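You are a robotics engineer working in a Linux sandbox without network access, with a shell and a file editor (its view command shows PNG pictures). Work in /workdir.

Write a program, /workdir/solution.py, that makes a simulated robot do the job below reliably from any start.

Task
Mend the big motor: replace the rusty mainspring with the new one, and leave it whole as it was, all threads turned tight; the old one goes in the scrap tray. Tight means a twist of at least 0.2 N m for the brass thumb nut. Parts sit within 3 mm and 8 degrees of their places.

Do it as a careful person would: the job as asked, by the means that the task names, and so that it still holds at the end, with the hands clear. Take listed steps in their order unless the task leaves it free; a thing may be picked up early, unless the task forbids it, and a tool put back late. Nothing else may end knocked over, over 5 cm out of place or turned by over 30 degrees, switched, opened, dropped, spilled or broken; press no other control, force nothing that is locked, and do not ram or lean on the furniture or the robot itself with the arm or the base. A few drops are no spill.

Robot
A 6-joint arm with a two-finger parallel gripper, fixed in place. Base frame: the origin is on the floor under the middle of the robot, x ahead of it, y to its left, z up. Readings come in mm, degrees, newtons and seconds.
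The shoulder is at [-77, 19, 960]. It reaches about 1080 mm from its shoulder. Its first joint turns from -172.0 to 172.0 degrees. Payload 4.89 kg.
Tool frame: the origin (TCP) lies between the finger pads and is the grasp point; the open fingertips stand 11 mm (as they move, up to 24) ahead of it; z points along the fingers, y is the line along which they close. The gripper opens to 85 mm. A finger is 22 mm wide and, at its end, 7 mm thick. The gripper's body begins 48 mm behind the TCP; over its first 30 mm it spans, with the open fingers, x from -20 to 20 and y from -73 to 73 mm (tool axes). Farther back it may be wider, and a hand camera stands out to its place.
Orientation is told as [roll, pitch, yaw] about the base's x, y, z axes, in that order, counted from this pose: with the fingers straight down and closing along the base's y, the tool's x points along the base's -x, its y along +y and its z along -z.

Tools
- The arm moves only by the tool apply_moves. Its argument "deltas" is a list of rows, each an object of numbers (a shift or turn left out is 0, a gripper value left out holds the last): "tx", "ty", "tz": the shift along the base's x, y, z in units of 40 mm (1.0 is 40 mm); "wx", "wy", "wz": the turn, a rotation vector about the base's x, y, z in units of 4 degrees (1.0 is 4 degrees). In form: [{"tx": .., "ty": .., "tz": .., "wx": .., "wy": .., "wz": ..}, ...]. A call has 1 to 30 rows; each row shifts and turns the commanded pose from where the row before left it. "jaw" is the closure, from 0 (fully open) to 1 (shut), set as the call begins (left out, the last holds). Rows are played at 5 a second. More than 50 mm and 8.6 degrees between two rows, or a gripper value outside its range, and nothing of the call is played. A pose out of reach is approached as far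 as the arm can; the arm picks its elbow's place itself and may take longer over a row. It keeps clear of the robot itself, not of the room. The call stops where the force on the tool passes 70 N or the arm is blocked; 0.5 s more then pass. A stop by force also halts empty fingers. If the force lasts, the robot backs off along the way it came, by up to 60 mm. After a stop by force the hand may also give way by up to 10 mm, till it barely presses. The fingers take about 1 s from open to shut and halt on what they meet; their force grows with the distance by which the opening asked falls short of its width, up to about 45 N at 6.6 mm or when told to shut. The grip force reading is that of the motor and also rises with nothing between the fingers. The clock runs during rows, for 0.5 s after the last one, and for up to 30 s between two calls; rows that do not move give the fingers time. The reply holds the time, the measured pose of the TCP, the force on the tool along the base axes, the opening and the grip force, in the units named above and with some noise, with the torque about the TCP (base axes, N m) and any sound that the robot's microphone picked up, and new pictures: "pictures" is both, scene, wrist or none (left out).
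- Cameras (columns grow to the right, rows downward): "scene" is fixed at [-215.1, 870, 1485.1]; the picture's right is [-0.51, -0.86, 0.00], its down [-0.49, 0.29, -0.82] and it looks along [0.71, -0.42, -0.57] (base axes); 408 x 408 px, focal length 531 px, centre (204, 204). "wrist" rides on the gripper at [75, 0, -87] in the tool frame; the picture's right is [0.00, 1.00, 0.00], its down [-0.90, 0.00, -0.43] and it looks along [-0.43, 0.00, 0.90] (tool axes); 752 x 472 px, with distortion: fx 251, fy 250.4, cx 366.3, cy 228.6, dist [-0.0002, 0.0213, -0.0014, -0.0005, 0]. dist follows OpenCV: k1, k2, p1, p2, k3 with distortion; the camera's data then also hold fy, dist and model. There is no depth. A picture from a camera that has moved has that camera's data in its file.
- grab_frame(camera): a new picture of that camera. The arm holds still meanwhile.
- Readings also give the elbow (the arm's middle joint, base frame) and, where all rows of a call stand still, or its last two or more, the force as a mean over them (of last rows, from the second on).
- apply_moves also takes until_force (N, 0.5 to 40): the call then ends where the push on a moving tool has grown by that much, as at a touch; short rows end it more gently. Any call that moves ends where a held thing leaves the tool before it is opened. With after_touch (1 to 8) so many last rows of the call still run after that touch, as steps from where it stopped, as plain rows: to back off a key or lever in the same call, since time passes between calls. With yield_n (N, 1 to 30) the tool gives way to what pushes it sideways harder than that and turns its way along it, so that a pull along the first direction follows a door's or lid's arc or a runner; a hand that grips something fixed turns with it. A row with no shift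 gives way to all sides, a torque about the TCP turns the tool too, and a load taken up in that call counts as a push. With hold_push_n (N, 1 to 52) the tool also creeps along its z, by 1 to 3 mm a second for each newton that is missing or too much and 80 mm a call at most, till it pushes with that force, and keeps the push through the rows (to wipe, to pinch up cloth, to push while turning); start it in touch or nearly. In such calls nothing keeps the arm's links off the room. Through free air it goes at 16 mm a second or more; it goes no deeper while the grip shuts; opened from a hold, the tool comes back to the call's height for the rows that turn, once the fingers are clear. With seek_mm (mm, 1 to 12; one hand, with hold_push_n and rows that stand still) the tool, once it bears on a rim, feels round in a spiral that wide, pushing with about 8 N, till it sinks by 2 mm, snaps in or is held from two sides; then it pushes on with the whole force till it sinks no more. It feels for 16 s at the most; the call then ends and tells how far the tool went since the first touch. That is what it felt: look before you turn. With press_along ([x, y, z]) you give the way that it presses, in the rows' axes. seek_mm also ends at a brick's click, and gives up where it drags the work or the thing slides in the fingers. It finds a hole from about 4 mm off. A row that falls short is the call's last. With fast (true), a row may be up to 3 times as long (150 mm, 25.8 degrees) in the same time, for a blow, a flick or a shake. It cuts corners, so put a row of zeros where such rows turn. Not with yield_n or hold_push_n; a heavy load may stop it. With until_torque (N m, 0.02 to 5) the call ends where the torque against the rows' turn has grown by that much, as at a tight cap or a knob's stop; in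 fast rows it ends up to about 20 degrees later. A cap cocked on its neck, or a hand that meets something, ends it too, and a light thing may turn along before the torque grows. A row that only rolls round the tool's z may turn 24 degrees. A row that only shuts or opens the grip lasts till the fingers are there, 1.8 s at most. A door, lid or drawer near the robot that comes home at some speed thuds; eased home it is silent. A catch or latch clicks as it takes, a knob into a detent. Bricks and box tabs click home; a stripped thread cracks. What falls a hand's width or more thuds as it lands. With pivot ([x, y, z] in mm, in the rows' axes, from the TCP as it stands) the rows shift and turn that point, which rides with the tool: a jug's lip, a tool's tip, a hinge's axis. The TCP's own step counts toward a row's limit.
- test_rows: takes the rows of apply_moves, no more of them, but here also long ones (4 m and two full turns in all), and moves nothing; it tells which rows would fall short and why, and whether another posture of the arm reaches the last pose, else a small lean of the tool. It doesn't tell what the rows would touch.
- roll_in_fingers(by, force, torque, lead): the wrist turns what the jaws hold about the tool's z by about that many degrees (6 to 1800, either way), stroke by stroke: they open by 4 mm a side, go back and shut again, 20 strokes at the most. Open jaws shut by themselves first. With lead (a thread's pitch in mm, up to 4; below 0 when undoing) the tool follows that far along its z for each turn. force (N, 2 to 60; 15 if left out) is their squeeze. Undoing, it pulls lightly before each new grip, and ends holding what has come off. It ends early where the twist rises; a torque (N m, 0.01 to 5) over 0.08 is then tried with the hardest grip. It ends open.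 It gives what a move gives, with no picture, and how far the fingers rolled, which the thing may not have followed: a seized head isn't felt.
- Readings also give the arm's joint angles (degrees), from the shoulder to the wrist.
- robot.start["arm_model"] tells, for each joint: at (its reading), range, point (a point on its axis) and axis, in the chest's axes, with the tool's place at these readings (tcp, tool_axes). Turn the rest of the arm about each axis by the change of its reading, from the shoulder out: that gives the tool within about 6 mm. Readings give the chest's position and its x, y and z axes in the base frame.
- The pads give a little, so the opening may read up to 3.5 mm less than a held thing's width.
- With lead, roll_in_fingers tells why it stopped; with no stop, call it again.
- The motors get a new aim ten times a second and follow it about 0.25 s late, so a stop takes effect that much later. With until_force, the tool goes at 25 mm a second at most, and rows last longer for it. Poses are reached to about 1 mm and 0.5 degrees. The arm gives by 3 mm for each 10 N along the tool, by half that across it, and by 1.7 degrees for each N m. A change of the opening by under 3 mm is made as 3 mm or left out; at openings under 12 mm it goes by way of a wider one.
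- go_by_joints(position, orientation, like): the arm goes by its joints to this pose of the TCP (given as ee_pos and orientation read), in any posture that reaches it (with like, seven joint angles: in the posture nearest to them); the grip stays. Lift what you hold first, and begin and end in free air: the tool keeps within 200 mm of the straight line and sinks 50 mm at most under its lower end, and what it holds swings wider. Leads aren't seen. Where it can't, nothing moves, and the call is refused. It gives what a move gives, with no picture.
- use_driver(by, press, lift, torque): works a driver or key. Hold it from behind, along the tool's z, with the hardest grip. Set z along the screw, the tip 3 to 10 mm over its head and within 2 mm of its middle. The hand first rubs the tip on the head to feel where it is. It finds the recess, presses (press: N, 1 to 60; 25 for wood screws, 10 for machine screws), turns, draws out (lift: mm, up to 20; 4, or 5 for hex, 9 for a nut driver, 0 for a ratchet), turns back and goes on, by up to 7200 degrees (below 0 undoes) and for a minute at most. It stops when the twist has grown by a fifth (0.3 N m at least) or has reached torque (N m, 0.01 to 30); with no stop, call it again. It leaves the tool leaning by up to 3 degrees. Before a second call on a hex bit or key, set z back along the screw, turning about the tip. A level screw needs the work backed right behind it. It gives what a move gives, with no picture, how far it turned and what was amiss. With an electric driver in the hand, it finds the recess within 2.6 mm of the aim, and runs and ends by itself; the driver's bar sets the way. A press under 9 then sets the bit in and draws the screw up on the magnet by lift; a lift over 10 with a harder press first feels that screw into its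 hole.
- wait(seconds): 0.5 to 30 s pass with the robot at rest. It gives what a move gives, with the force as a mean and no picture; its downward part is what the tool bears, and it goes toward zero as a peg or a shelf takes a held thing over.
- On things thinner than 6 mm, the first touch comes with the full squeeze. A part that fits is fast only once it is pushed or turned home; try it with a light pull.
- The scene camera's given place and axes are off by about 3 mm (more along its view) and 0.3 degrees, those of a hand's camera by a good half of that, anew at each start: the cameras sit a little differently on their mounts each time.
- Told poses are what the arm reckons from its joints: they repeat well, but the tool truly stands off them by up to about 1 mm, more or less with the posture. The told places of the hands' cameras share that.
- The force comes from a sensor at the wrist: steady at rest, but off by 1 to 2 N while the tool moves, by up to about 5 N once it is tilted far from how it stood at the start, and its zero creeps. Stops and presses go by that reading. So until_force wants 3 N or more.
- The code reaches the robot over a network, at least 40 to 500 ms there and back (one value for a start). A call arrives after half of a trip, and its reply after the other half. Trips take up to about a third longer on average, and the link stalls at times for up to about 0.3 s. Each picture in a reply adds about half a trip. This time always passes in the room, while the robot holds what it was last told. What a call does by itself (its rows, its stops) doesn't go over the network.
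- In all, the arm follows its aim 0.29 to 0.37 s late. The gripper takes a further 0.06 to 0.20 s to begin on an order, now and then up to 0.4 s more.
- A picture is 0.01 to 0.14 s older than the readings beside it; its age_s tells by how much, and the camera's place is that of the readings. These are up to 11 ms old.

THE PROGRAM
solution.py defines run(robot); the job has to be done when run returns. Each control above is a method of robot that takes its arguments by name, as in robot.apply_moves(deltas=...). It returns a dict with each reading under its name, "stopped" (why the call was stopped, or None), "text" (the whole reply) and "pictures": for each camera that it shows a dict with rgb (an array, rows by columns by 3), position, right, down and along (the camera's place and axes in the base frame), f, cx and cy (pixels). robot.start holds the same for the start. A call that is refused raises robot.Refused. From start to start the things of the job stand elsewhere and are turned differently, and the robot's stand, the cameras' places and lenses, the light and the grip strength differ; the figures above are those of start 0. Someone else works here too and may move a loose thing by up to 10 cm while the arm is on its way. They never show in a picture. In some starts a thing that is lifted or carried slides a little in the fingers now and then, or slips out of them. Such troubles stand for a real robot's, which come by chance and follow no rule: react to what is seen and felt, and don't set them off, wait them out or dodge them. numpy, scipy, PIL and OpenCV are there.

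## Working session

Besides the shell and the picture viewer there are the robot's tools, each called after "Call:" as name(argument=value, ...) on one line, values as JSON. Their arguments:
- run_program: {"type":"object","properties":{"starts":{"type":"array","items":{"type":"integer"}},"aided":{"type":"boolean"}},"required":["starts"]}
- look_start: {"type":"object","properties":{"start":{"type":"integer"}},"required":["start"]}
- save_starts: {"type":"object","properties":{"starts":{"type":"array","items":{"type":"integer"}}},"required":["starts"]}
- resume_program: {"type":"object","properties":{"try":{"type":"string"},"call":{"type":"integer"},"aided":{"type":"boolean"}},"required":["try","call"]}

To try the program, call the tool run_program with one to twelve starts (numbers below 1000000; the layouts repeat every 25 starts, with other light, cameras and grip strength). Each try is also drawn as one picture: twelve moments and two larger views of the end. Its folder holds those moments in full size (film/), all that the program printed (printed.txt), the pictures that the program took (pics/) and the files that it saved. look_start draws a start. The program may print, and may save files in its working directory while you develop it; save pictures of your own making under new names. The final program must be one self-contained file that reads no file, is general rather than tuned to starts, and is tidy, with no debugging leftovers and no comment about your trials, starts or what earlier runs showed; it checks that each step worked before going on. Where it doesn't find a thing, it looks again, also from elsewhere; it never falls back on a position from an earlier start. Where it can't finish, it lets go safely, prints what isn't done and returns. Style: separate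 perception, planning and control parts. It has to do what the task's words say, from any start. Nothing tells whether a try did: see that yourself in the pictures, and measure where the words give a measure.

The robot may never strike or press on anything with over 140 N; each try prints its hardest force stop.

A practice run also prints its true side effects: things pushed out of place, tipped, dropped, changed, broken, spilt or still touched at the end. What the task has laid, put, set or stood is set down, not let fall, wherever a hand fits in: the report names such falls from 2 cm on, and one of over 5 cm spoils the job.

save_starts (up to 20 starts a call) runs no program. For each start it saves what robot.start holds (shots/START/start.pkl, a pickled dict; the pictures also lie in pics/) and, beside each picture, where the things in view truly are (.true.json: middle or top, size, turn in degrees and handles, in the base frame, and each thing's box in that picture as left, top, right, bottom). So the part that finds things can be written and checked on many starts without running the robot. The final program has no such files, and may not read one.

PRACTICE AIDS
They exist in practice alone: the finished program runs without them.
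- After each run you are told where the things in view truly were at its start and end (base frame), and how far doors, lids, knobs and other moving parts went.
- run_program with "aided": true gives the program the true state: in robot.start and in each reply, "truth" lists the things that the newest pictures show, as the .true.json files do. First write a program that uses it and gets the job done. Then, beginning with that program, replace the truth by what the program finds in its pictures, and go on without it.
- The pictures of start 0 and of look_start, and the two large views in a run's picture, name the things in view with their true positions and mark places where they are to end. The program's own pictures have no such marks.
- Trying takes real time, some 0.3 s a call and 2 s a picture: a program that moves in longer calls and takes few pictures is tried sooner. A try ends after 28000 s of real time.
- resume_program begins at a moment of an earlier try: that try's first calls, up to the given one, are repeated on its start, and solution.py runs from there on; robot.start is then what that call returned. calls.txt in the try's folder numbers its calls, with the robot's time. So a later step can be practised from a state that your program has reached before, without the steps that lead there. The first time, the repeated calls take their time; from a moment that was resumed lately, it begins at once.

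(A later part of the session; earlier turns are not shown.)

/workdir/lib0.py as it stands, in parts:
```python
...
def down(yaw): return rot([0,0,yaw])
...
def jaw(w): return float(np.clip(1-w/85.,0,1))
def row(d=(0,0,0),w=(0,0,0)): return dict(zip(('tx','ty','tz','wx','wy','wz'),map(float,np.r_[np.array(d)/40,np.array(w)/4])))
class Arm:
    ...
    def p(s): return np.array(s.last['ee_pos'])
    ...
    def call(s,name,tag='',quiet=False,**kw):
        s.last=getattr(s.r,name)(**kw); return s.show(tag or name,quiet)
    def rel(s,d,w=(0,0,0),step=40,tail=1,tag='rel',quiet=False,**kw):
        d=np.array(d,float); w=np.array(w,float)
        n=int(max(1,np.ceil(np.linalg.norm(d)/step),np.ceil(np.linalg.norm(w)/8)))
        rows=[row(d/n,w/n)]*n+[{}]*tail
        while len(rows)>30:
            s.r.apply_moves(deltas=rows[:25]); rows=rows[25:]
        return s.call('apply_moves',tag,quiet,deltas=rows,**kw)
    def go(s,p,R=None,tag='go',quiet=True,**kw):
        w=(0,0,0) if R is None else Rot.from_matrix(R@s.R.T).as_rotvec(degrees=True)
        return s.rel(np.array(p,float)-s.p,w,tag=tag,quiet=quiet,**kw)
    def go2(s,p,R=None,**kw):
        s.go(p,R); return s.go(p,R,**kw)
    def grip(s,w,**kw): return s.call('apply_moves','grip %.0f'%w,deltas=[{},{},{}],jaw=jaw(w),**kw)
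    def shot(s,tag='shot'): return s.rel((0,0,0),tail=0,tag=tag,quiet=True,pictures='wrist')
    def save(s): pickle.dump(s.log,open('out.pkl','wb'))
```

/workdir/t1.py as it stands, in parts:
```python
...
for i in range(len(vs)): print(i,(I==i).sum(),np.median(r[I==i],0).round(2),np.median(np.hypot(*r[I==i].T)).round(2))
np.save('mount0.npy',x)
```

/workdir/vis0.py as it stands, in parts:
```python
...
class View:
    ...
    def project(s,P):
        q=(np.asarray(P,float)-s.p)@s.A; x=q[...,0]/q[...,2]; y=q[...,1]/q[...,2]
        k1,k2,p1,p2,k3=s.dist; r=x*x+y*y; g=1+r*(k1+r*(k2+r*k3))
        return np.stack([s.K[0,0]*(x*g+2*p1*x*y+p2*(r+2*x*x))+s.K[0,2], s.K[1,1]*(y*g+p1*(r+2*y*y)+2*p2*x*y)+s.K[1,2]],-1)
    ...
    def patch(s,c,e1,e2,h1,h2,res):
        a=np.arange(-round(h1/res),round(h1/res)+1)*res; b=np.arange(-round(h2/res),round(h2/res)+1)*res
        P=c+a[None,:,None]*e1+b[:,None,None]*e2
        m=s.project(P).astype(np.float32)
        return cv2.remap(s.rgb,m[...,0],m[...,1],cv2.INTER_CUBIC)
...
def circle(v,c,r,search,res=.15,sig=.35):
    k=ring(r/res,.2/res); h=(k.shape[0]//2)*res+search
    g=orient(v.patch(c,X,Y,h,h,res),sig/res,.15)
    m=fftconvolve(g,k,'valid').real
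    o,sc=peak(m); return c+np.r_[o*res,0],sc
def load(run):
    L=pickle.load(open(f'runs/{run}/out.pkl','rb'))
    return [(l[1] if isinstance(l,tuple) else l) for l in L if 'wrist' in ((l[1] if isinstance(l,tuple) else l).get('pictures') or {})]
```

Call:
resume_program(try="runs/008_start0", call=122, aided=true)

```text
start 0: the program ran to its end; ended at 817 s after 107 calls; force stops 0; side effects: none; picture: runs/009_start0/film.png
truly, at the start (base frame, mm): new mainspring middle [653.0, 514.0, 769.0], turned -103.0 degrees; green top plate middle [576.0, 689.0, 812.0], turned -45.0 degrees; brass thumb nut middle [531.0, 734.0, 824.0], turned -45.0 degrees; brass thumb nut middle [621.0, 645.0, 824.0], turned -45.0 degrees; black winding knob middle [559.0, 706.0, 832.0], turned -45.0 degrees; rusty mainspring middle [559.0, 706.0, 785.0], turned -45.0 degrees; scrap tray top [785.0, 474.0, 764.0], turned -45.0 degrees
truly, at the end (base frame, mm): new mainspring middle [560.0, 707.0, 785.0], turned -102.0 degrees; ratchet wheel middle [560.0, 707.0, 804.0], turned -45.0 degrees; brass train wheel middle [585.0, 681.0, 795.0], turned -44.0 degrees; green top plate middle [577.0, 689.0, 812.0], turned -45.0 degrees; brass thumb nut middle [371.0, 768.0, 766.0], turned 135.0 degrees; brass thumb nut middle [331.0, 810.0, 766.0], turned -45.0 degrees; black winding knob middle [413.0, 726.0, 769.0], turned -45.0 degrees; rusty mainspring middle [786.0, 475.0, 773.0], turned -45.0 degrees; scrap tray top [786.0, 474.0, 764.0], turned -45.0 degrees; big clockwork motor middle [576.0, 689.0, 798.0], turned -45.0 degrees; tachometer pointer middle [790.0, 784.0, 781.0], turned to 0.0 degrees (shut 0.0, open 270.0); tachometer spindle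 middle [756.0, 830.0, 770.0], turned to -0.0 degrees (shut 0.0, open 360.0); hand tachometer middle [799.0, 763.0, 772.0], turned 123.0 degrees; zero button middle [810.0, 746.0, 783.0], slid to -0.0 (shut 0.0, open 3.0); broken mainspring middle [820.0, 639.0, 764.0], turned -45.0 degrees; cork work board middle [605.0, 979.0, 764.0], turned -44.0 degrees
truly, parts that move: tachometer spindle turns from 0 (shut) to 360 (open) degrees: -0 at the start, -0 to -0 on the way, -0 at the end; zero button slides from 0 (shut) to 3 (open) mm: -0 at the start, -0 to -0 on the way, -0 at the end; kitchen scale tare button slides from 0 (shut) to 2 (open) mm: -0 at the start, -0 to -0 on the way, -0 at the end; tachometer pointer turns from 0 (shut) to 270 (open) degrees: 0 at the start, 0 to 0 on the way, 0 at the end; smooth black motor brake lever turns from 0 (shut) to -22 (open) degrees: 0 at the start, 0 to 0 on the way, 0 at the end; smooth black motor reversing lever turns from 0 (shut) to -20 (open) degrees: 0 at the start, 0 to 0 on the way, 0 at the end
.1, -0.1, 135.1] F [0.4, -1.0, -0.5] M [0.11, 0.09, 0.0] w 13.9 45.0 
  off (2, 0) 687.8 [586.8, 679.8, 871.1] [0.0, -0.1, 135.1] F [0.2, -1.0, 0.0] M [0.16, 0.02, 0.01] w 13.9 44.5 ['stopped in row 5: TOUCH']
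  off (0, -1.5) 693.5 [583.8, 680.6, 861.4] [-0.1, 0.1, 135.1] F [2.9, -0.6, 0.6] M [0.07, -0.06, 0.0] w 13.9 45.2 
  off (0, -2.5) 699.4 [584.1, 680.1, 868.9] [-0.1, -0.1, 135.1] F [2.0, 1.0, -1.1] M [0.18, 0.03, 0.0] w 13.9 45.1 ['stopped in row 6: TOUCH']
PUT 711.0 [584.6, 680.6, 825.0] [-0.1, -0.2, 135.3] F [0.2, -0.5, 0.0] M [0.04, 0.04, 0.0] w 13.9 44.7 ['stopped in row 29: TOUCH']
grip 28 712.6 [584.6, 680.7, 825.0] [-0.1, -0.2, 135.3] F [0.31, -0.83, -0.17] M [0.09, 0.15, 0.01] w 27.9 0.1 
grip 0 720.5 [498.2, 613.1, 790.9] [-0.1, 0.3, 135.2] F [0.42, -0.89, -0.33] M [0.07, 0.07, 0.02] w 16.0 44.6 
  off (1, 0) 729.5 [558.8, 706.7, 845.7] [0.1, -0.3, 135.3] F [-2.0, 0.7, 1.3] M [0.05, 0.19, 0.01] w 16.0 45.3 
  off (2, 0) 737.3 [559.5, 706.6, 851.6] [0.1, -0.3, 134.8] F [-2.0, 0.7, 0.3] M [0.1, 0.18, 0.01] w 16.0 45.5 ['stopped in row 13: TOUCH']
  off (0, -1.5) 744.8 [558.1, 706.3, 846.2] [-0.1, -0.2, 134.7] F [2.1, 1.9, 0.4] M [0.17, 0.05, 0.02] w 16.0 45.3 
  off (0, -2.5) 752.5 [557.9, 706.1, 851.0] [-0.2, 0.3, 135.2] F [2.3, 2.6, -1.3] M [0.22, -0.01, 0.01] w 16.0 44.0 ['stopped in row 13: TOUCH']
PUT 763.9 [558.6, 706.9, 825.0] [0.1, 0.3, 135.2] F [0.3, -0.7, 0.3] M [0.09, 0.08, 0.01] w 16.0 44.6 ['stopped in row 26: TOUCH']
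grip 30 765.7 [558.6, 706.9, 825.0] [0.1, 0.2, 135.2] F [0.38, -0.96, 0.05] M [0.11, 0.1, 0.0] w 29.6 0.1 
grip 0 774.4 [442.2, 824.4, 780.5] [-0.1, 0.2, 134.7] F [0.48, -0.68, 0.17] M [0.22, 0.24, 0.02] w 50.7 43.8 
  off (1, 0) 783.4 [576.8, 689.5, 836.4] [0.1, -0.3, 134.6] F [0.3, -0.6, -2.5] M [0.08, 0.06, 0.0] w 50.7 43.9 ['stopped in row 10: TOUCH']
  off (2, 0) 790.1 [576.8, 688.9, 836.8] [-0.1, 0.1, 135.2] F [-0.4, -0.3, -0.4] M [0.12, 0.06, 0.01] w 50.7 44.4 ['stopped in row 10: TOUCH']
  off (0, -1.5) 797.7 [575.3, 689.5, 826.7] [0.4, 0.1, 134.8] F [0.4, -0.9, 0.0] M [0.12, 0.03, 0.03] w 50.7 44.5 ['stopped in row 15: TOUCH']
  off (0, -2.5) 804.7 [574.9, 688.6, 836.8] [-0.3, -0.1, 135.0] F [1.8, 0.2, -0.5] M [0.1, 0.07, 0.02] w 50.7 43.9 ['stopped in row 10: TOUCH']
PUT 813.5 [576.3, 689.3, 826.8] [-0.3, 0.1, 135.0] F [0.1, -0.1, 0.0] M [-0.04, 0.0, 0.02] w 50.7 43.5 ['stopped in row 15: TOUCH']
grip 70 815.7 [576.3, 689.3, 826.9] [-0.3, 0.1, 135.0] F [0.47, -0.66, -0.12] M [0.07, 0.13, 0.02] w 70.4 0.1
```

```bash
cd /workdir; head -9 runs/009_start0/printed.txt | cut -c1-160; tail -1 runs/009_start0/calls.txt; cat > exp.py <<'E'
def run(robot):
    a=Arm(robot)
    c=np.array([576.1,690.0,0])
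    def pick(p,z,w,wo,yaw=135):
        a.go([p[0],p[1],890],down(yaw),jaw=jaw(wo))
        a.go2([p[0],p[1],z],down(yaw))
        a.grip(0)
        a.rel(Z*(890-z),pictures='wrist',quiet=True)
    pick((371,766.9),785.5,25,40)
    n=c-U*63.5
    a.go(n+Z*890); a.go2(n+Z*856,down(135))
    a.rel(-Z*14,step=1,until_force=5,tag='PUT',pictures='wrist')
    for i in range(4):
        r=a.call('roll_in_fingers',by=1200,lead=1.0,force=30,torque=0.3)
        if 'stopped' in r['text']: break
    a.shot()
    a.rel(Z*40)
    pick((329.5,809.9),785.5,25,40,200)
    n=c+U*63.5
    a.go(n+Z*890); a.go2(n+Z*856,down(200))
    a.rel(-Z*14,step=1,until_force=5,tag='PUT',pictures='wrist')
    for i in range(10):
        a.call('apply_moves','turn',deltas=[row((0,0,-20/360),(0,0,-20))]*14,hold_push_n=4,until_torque=0.15)
        if a.last['stopped']: break
        a.grip(36); a.call('apply_moves','back',deltas=[row(w=(0,0,20))]*14); a.grip(0)
    for i in range(4):
        a.call('apply_moves','tight',deltas=[row(w=(0,0,-2))]*15,until_torque=0.1)
        if a.last['moment'][2]>0.27: break
    a.grip(36); a.shot()
    a.rel(Z*40); a.go(a.p,down(90))
    a.save()
E
cat lib0.py exp.py > solution.py
```

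```text
  off (1, 0) 626.8 [559.5, 706.2, 838.9] [-0.1, 0.0, 135.1] F [0.0, -0.6, -1.2] M [0.07, 0.04, 0.01] w 52.0 42.8 
  off (2, 0) 634.2 [560.4, 705.6, 847.4] [-0.2, 0.0, 135.1] F [-1.0, -0.1, -1.7] M [0.07, 0.02, 0.01] w 52.0 43.1 ['stopped in row 11: TOUCH']
  off (0, -1.5) 641.8 [558.3, 706.1, 839.0] [-0.2, 0.0, 135.1] F [1.0, -0.7, -1.7] M [0.08, 0.11, 0.01] w 52.0 43.0 
  off (0, -2.5) 649.8 [558.8, 705.5, 844.1] [0.0, -0.4, 134.6] F [2.6, 2.1, -1.4] M [0.1, 0.06, -0.01] w 52.0 42.8 ['stopped in row 13: TOUCH']
PUT 664.0 [559.3, 706.2, 800.0] [0.2, -0.3, 135.1] F [0.3, -0.8, 0.0] M [0.05, 0.09, 0.01] w 52.0 43.1 ['stopped in row 10: TOUCH']
grip 66 665.9 [559.3, 706.2, 800.0] [0.2, -0.3, 135.1] F [0.67, -0.75, -0.04] M [0.05, 0.11, 0.01] w 66.0 0.0 
grip 0 673.9 [548.4, 562.9, 809.2] [-0.1, 0.0, 134.6] F [0.04, -1.0, -0.17] M [0.14, -0.02, 0.0] w 13.9 45.0 
  off (1, 0) 681.9 [585.1, 680.6, 861.2] [0.1, -0.1, 135.1] F [0.4, -1.0, -0.5] M [0.11, 0.09, 0.0] w 13.9 45.0 
  off (2, 0) 687.8 [586.8, 679.8, 871.1] [0.0, -0.1, 135.1] F [0.2, -1.0, 0.0] M [0.16, 0.02, 0.01] w 13.9 44.5 ['stopped in row 5: TOUCH']
229 817.1 s apply_moves
```

Call:
resume_program(try="runs/009_start0", call=229, aided=true)

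```text
start 0: the program ran to its end; ended at 1055 s after 40 calls; force stops 0; side effects: none; picture: runs/010_start0/film.png
truly, at the start (base frame, mm): new mainspring middle [653.0, 514.0, 769.0], turned -103.0 degrees; green top plate middle [576.0, 689.0, 812.0], turned -45.0 degrees; brass thumb nut middle [531.0, 734.0, 824.0], turned -45.0 degrees; brass thumb nut middle [621.0, 645.0, 824.0], turned -45.0 degrees; black winding knob middle [559.0, 706.0, 832.0], turned -45.0 degrees; rusty mainspring middle [559.0, 706.0, 785.0], turned -45.0 degrees; scrap tray top [785.0, 474.0, 764.0], turned -45.0 degrees
truly, at the end (base frame, mm): new mainspring middle [560.0, 707.0, 785.0], turned -103.0 degrees; brass train wheel middle [585.0, 681.0, 795.0], turned -44.0 degrees; green top plate middle [577.0, 690.0, 812.0], turned -45.0 degrees; brass thumb nut middle [532.0, 735.0, 824.0], turned 106.0 degrees; brass thumb nut middle [331.0, 810.0, 766.0], turned -45.0 degrees; black winding knob middle [413.0, 726.0, 769.0], turned -45.0 degrees; rusty mainspring middle [786.0, 475.0, 773.0], turned -45.0 degrees; scrap tray top [786.0, 474.0, 764.0], turned -45.0 degrees; big clockwork motor middle [576.0, 690.0, 798.0], turned -45.0 degrees; broken mainspring middle [820.0, 639.0, 764.0], turned -45.0 degrees; zero button middle [810.0, 746.0, 783.0], slid to -0.0 (shut 0.0, open 3.0); hand tachometer middle [799.0, 763.0, 772.0], turned 123.0 degrees; scrap tray middle [786.0, 474.0, 772.0], turned -45.0 degrees; kitchen scale middle [958.0, 626.0, 769.0], turned -45.0 degrees; cork work board middle [605.0, 979.0, 764.0], turned -44.0 degrees; red lead plug middle [820.0, 983.0, 767.0], turned -45.0 degrees
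truly, parts that move: tachometer spindle turns from 0 (shut) to 360 (open) degrees: -0 at the start, -0 to -0 on the way, -0 at the end; tachometer pointer turns from 0 (shut) to 270 (open) degrees: 0 at the start, 0 to 0 on the way, 0 at the end; zero button slides from 0 (shut) to 3 (open) mm: -0 at the start, -0 to -0 on the way, -0 at the end
85.4] [-0.3, -0.5, -117.3] F [0.42, -0.91, -0.46] M [0.1, 0.02, 0.03] w 0.0 34.0 
go 1006.2 [622.5, 643.8, 875.5] [-0.3, -0.1, -135.6] F [0.8, -0.7, -0.4] M [0.08, 0.13, 0.01] w 0.0 33.9 ['out of reach, approached as far as the arm can: row 3 (row 3: joint 6 at its end (1 is at the shoulder); short by 2.0 mm and 3.0 degrees)']
go 1007.2 [622.5, 644.2, 874.5] [-0.3, -0.1, -135.6] F [0.8, -0.7, -0.2] M [0.08, 0.14, 0.0] w 0.0 33.7 ['out of reach, approached as far as the arm can: row 1 (row 1: joint 6 at its end (1 is at the shoulder); short by 5.0 mm and 6.0 degrees)']
PUT 1011.0 [623.5, 643.5, 861.1] [-0.3, -0.1, -135.6] F [0.4, -0.7, -0.2] M [0.08, 0.07, 0.02] w 0.0 33.7 
turn 1012.1 [623.5, 643.5, 861.2] [-0.3, -0.1, -135.6] F [0.5, -0.4, 0.0] M [0.04, 0.07, 0.02] w 0.0 33.7 ['out of reach, approached as far as the arm can: row 1 (row 1: joint 6 at its end (1 is at the shoulder); short by 0.0 mm and 20.0 degrees)']
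grip 36 1014.1 [623.3, 643.4, 861.0] [-0.3, -0.1, -135.6] F [0.39, -0.4, -0.09] M [0.08, 0.08, 0.01] w 36.0 0.1 
back 1017.7 [623.1, 643.1, 860.8] [-0.3, 0.0, 144.6] F [0.3, -0.6, -0.6] M [0.07, 0.03, 0.01] w 36.0 0.2 
grip 0 1019.7 [623.1, 643.0, 860.7] [-0.3, 0.0, 144.5] F [0.43, -0.83, -0.54] M [0.06, 0.06, 0.01] w 0.0 35.7 
turn 1023.3 [622.5, 643.0, 849.9] [-0.6, -0.1, -135.8] F [-0.9, -3.6, 5.8] M [0.1, 0.19, 0.02] w 0.0 36.3 
grip 36 1025.7 [622.4, 643.0, 849.9] [-0.6, -0.1, -136.0] F [0.59, -0.93, -0.36] M [0.11, 0.06, 0.02] w 36.0 0.1 
back 1029.2 [622.7, 644.1, 848.6] [-0.3, -0.1, 144.6] F [1.0, -0.9, -0.5] M [0.12, 0.15, 0.01] w 36.0 0.1 
grip 0 1031.7 [622.7, 643.7, 849.9] [-0.4, -0.1, 144.4] F [0.37, -0.98, 1.66] M [0.07, 0.1, 0.0] w 0.0 35.0 
turn 1032.7 [622.6, 643.7, 849.9] [-0.4, -0.1, 143.3] F [-0.1, -1.2, 0.7] M [0.18, 0.02, 0.0] w 0.0 35.9 ['stopped in row 2: the held thing left the tool']
tight 1036.4 [622.5, 643.7, 850.1] [-0.5, -0.1, 113.2] F [0.1, -0.7, -0.7] M [0.07, 0.0, 0.01] w 0.0 36.0 
tight 1040.2 [622.4, 643.8, 850.1] [-0.6, -0.1, 83.1] F [0.7, -1.0, -0.7] M [0.13, 0.11, 0.01] w 0.0 36.1 
tight 1044.0 [622.7, 643.8, 850.0] [-0.3, -0.1, 53.1] F [0.4, -1.1, -1.3] M [0.15, 0.07, 0.01] w 0.0 36.1 
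tight 1047.8 [622.6, 643.7, 850.0] [-0.4, -0.2, 23.1] F [0.5, -0.9, -0.2] M [0.11, 0.08, 0.01] w 0.0 36.0 
grip 36 1049.8 [622.6, 643.7, 850.0] [-0.4, -0.2, 23.1] F [0.34, -0.44, -0.16] M [0.05, 0.06, 0.01] w 36.0 0.2 
rel 1052.0 [622.7, 643.9, 890.2] [-0.4, -0.2, 23.1] F [-0.2, -0.8, -0.4] M [0.1, -0.04, 0.01] w 36.0 0.1
```

```bash
cd /workdir; head -12 runs/010_start0/printed.txt | cut -c1-330; cat runs/010_start0/calls.txt | sed -n '230,246p' | tr '\n' ';'
```

```text
grip 0 823.4 [371.4, 767.1, 785.6] [-0.2, 0.4, 135.0] F [0.61, -0.78, -0.24] M [0.08, 0.09, 0.0] w 24.8 45.1 
PUT 831.9 [531.5, 734.7, 849.6] [0.0, -0.1, 135.0] F [-0.3, -1.4, -0.1] M [0.05, 0.14, 0.02] w 24.8 44.5 ['stopped in row 8: TOUCH']
roll_in_fingers 899.1 [530.6, 734.6, 847.1] [0.6, -0.4, -105.3] F [0.5, -0.95, -0.22] M [0.12, 0.07, 0.01] w 37.7 0.1 ['fingers rolled: 1140.0', 'strokes: 7']
roll_in_fingers 965.1 [530.9, 735.5, 846.1] [0.5, -0.8, -105.4] F [0.54, -0.55, -1.5] M [-0.01, 0.06, 0.0] w 37.7 0.0 ['fingers rolled: 900.0', 'strokes: 6']
roll_in_fingers 991.1 [531.1, 735.0, 845.6] [-0.4, -0.6, -28.1] F [0.49, -1.39, -0.54] M [0.2, 0.08, -0.01] w 37.1 0.1 ['fingers rolled: 130.0', 'strokes: 3', 'stopped: the twist at the wrist rose to the torque asked for']
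rel 993.4 [531.1, 735.0, 885.9] [-0.4, -0.6, -28.1] F [0.6, -0.9, -1.1] M [0.12, 0.08, 0.0] w 37.1 0.0 
go 996.6 [394.2, 785.8, 888.4] [-0.3, -0.5, -117.3] F [0.6, -1.1, 0.0] M [0.15, 0.09, 0.0] w 40.5 0.0 ['out of reach, approached as far as the arm can: row 12 (row 12: joint 6 at its end (1 is at the shoulder); short by 6.0 mm and 4.0 degrees)']
go 997.6 [394.5, 786.0, 887.4] [-0.3, -0.5, -117.3] F [0.8, -0.9, -0.5] M [0.1, 0.12, 0.02] w 40.5 0.1 ['out of reach, approached as far as the arm can: row 1 (row 1: joint 6 at its end (1 is at the shoulder); short by 20.0 mm and 7.0 degrees)']
go 998.6 [394.1, 785.0, 886.4] [-0.3, -0.5, -117.3] F [0.4, -1.0, -0.5] M [0.12, 0.06, 0.02] w 40.5 0.0 ['out of reach, approached as far as the arm can: row 1 (row 1: joint 6 at its end (1 is at the shoulder); short by 20.0 mm and 7.0 degrees)']
grip 0 1000.5 [394.0, 785.0, 885.4] [-0.3, -0.5, -117.3] F [0.42, -0.91, -0.46] M [0.1, 0.02, 0.03] w 0.0 34.0 
go 1006.2 [622.5, 643.8, 875.5] [-0.3, -0.1, -135.6] F [0.8, -0.7, -0.4] M [0.08, 0.13, 0.01] w 0.0 33.9 ['out of reach, approached as far as the arm can: row 3 (row 3: joint 6 at its end (1 is at the shoulder); short by 2.0 mm and 3.0 degrees)']
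go 1007.2 [622.5, 644.2, 874.5] [-0.3, -0.1, -135.6] F [0.8, -0.7, -0.2] M [0.08, 0.14, 0.0] w 0.0 33.7 ['out of reach, approached as far as the arm can: row 1 (row 1: joint 6 at its end (1 is at the shoulder); short by 5.0 mm and 6.0 degrees)']
230 818.6 s apply_moves;231 820.2 s apply_moves;232 821.4 s apply_moves;233 823.4 s apply_moves;234 825.0 s apply_moves;235 827.1 s apply_moves;236 828.3 s apply_moves;237 829.5 s apply_moves;238 831.9 s apply_moves;239 899.1 s roll_in_fingers;240 965.1 s roll_in_fingers;241 991.1 s roll_in_fingers;242 992.1 s apply_moves;243 993.4 s apply_moves;244 996.6 s apply_moves;245 997.6 s apply_moves;246 998.6 s apply_moves;
```

```bash
cd /workdir
cat > t2.py <<'E'
from vis0 import *
x=np.load('mount0.npy'); c=np.r_[x[6:8],0]
def Vs(r): return [View(q['pictures']['wrist'],x[:6]) for q in load(r)]
v7=Vs('007_start0'); v8=Vs('008_start0')
res=.16
def top(v,c,z,h1,h2):
    im=v.patch(c+Z*z,U,-V,h1,h2,res); im=(255*(im/255.)**.6).astype(np.uint8)
    for u in range(-90,91,10):
        cv2.putText(im,str(u),(int((u+h1)/res)-10,12),0,.4,(255,255,0),1)
        for w in range(-60,61,10): cv2.circle(im,(int((u+h1)/res),int((h2-w)/res)),1,(0,255,255),-1)
    return im
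a=top(v7[4],np.array([442.2,824.4,0]),770,95,35); b=top(v8[16],c,768,95,60)
cv2.imwrite('pics/a.png',np.vstack([a,b])[...,::-1])
E
python3 t2.py
```

```text
(no output)
```

View /workdir/pics/a.png

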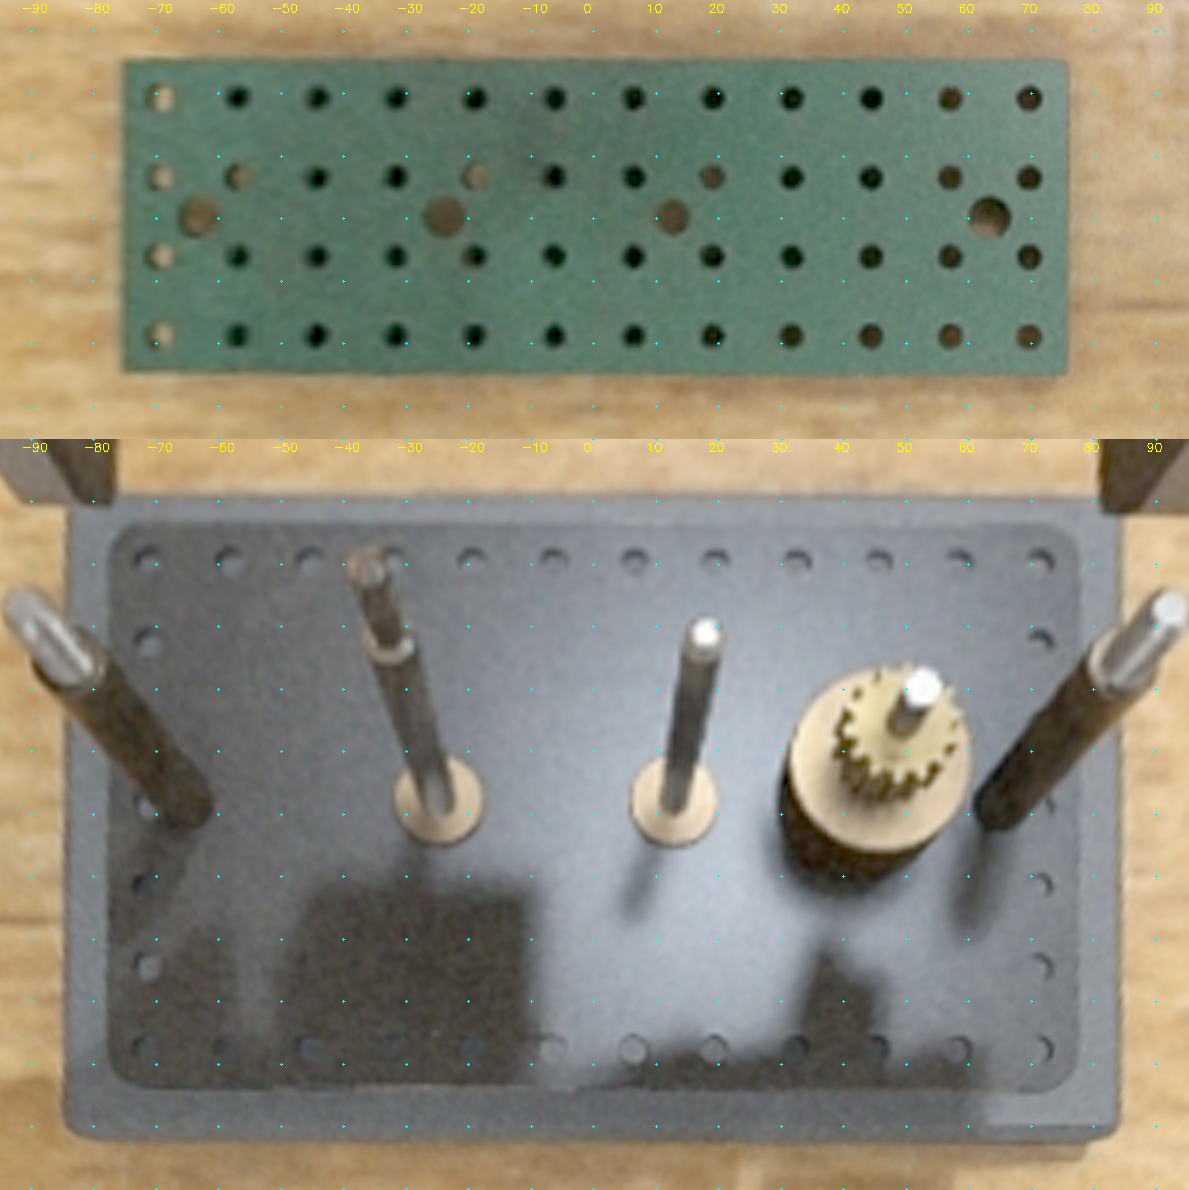

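```bash
cd /workdir; cat > t3.py <<'E'
from vis0 import *
from scipy.optimize import minimize
from scipy.ndimage import map_coordinates
x=np.load('mount0.npy'); m=x[:6].copy(); m[:3]+=np.array([0,-.43,.9])*-2.0   # lift visual frame by 2 mm
c=np.r_[x[6:8],0]
def Vs(r): return [View(q['pictures']['wrist'],m) for q in load(r)]
v4,v6,v7,v8=Vs('004_start0'),Vs('006_start0'),Vs('007_start0'),Vs('008_start0')
def grad(v):
    if not hasattr(v,'g'):
        f=cv2.GaussianBlur(np.sqrt(v.rgb.astype(np.float32)+4),(0,0),.7)
        v.g=(cv2.Sobel(f,cv2.CV_32F,1,0)/8,cv2.Sobel(f,cv2.CV_32F,0,1)/8)
    return v.g
t=np.linspace(0,2*np.pi,120,endpoint=False); C=np.c_[np.cos(t),np.sin(t),0*t]
def score(vs,q):
    s=0
    for v in vs:
        p=v.project(q[:3]+q[3]*C); d=np.roll(p,1,0)-np.roll(p,-1,0); n=np.c_[d[:,1],-d[:,0]]; n/=np.linalg.norm(n,axis=1)[:,None]
        gx,gy=grad(v); g=sum((map_coordinates(gx[...,k],p.T[::-1],order=1)*n[:,0]+map_coordinates(gy[...,k],p.T[::-1],order=1)*n[:,1])**2 for k in range(3))**.5
        s+=np.mean(np.sqrt(g))
    return s/len(vs)
def fit(name,vs,p,z,r):
    best=None
    for dz in (-1,0,1):
      for dr in (-.3,.3):
        q=np.r_[p[0],p[1],z+dz,r+dr]
        s=minimize(lambda q:-score(vs,q),q,method='Nelder-Mead',options=dict(initial_simplex=np.vstack([q,q+np.eye(4)*.4]),xatol=.02,fatol=1e-3))
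        if best is None or s.fun<best.fun: best=s
    q=best.x; print(name,'uv',((q[:3]-np.r_[p[:2],0])@np.c_[U,V]).round(2),'z %.1f r %.2f s %.2f'%(q[2],q[3],-best.fun))
w=[v4[i] for i in (2,5,6,7,8,9)]
for sg in (1,-1):
    fit('nut rim',w,c+U*63.5*sg,831,12.3); fit('nut bore',w,c+U*63.5*sg,831,3)
fit('knob top',w,c-U*24,841,14)
w=v7[5:9]
fit('ratchet hub',w,c-U*24,813,8); fit('wheel hub',w,c+U*12.5,813,7); fit('wheel disc',w,c+U*12.5,798.5,21)
fit('barrel rim',w,c-U*24,794,26)
w=[v8[i] for i in (4,5,10,11,15)]; p=np.array([498.6,613.4])
fit('ratchet hub',w,p,779.5,8); fit('ratchet bore',w,p,779.5,3.1); fit('ratchet disc',w,p,766,13)
w=[v8[i] for i in (9,10)]; p=np.array([548.4,563.4])
fit('wheel hub',w,p,797.5,7); fit('wheel bore',w,p,797.5,2.8); fit('wheel disc',w,p,782.5,21)
w=[v8[17],v4[0],v4[6],v8[14]]; p=np.array([653.,514.5])
for r in (26,24.8,5.3,3.1): fit('barrel',w,p,778,r)
w=v8[15:17]+v7[5:8]
for sg in (1,-1): fit('stud',w,c+U*63.5*sg,827,2.3)
fit('collar',v8[15:17],c-U*24,776,7); fit('collar',v8[15:17],c+U*12.5,776,7)
E
python3 t3.py
```

```text
nut rim uv [-0.06 -0.15] z 830.7 r 12.14 s 1.46
nut bore uv [ 0.06 -0.11] z 830.9 r 3.06 s 1.92
nut rim uv [-0.02  0.1 ] z 830.6 r 12.19 s 1.29
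nut bore uv [-0.05  0.21] z 830.8 r 3.14 s 1.53
knob top uv [-0.09  0.13] z 839.3 r 14.11 s 1.06
ratchet hub uv [-0.29  0.26] z 812.1 r 8.26 s 1.09
wheel hub uv [-0.05  1.09] z 811.5 r 6.69 s 1.02
wheel disc uv [-0.13 -0.05] z 798.5 r 21.09 s 1.39
barrel rim uv [-0.14 -0.04] z 793.2 r 26.38 s 0.90
ratchet hub uv [0.22 0.44] z 779.9 r 7.38 s 1.29
ratchet bore uv [0.32 0.52] z 780.1 r 3.33 s 2.20
ratchet disc uv [-0.26 -0.38] z 764.7 r 12.09 s 1.06
wheel hub uv [-0.44  0.35] z 796.9 r 6.64 s 0.56
wheel bore uv [0.01 0.31] z 795.8 r 2.82 s 1.04
wheel disc uv [ 0.23 -0.17] z 782.7 r 20.55 s 0.67
barrel uv [-0.13 -0.67] z 778.4 r 24.48 s 1.51
barrel uv [-0.12 -0.67] z 778.4 r 24.48 s 1.51
barrel uv [-0.02 -0.64] z 777.8 r 6.12 s 1.76
barrel uv [ 0.14 -1.03] z 777.7 r 2.65 s 1.70
stud uv [-0.2  -0.08] z 826.5 r 1.78 s 1.31
stud uv [-1.29  0.39] z 823.8 r 2.64 s 1.02
collar uv [-0.27  0.76] z 774.4 r 6.54 s 0.89
collar uv [-0.05  0.04] z 775.5 r 6.45 s 0.94
```

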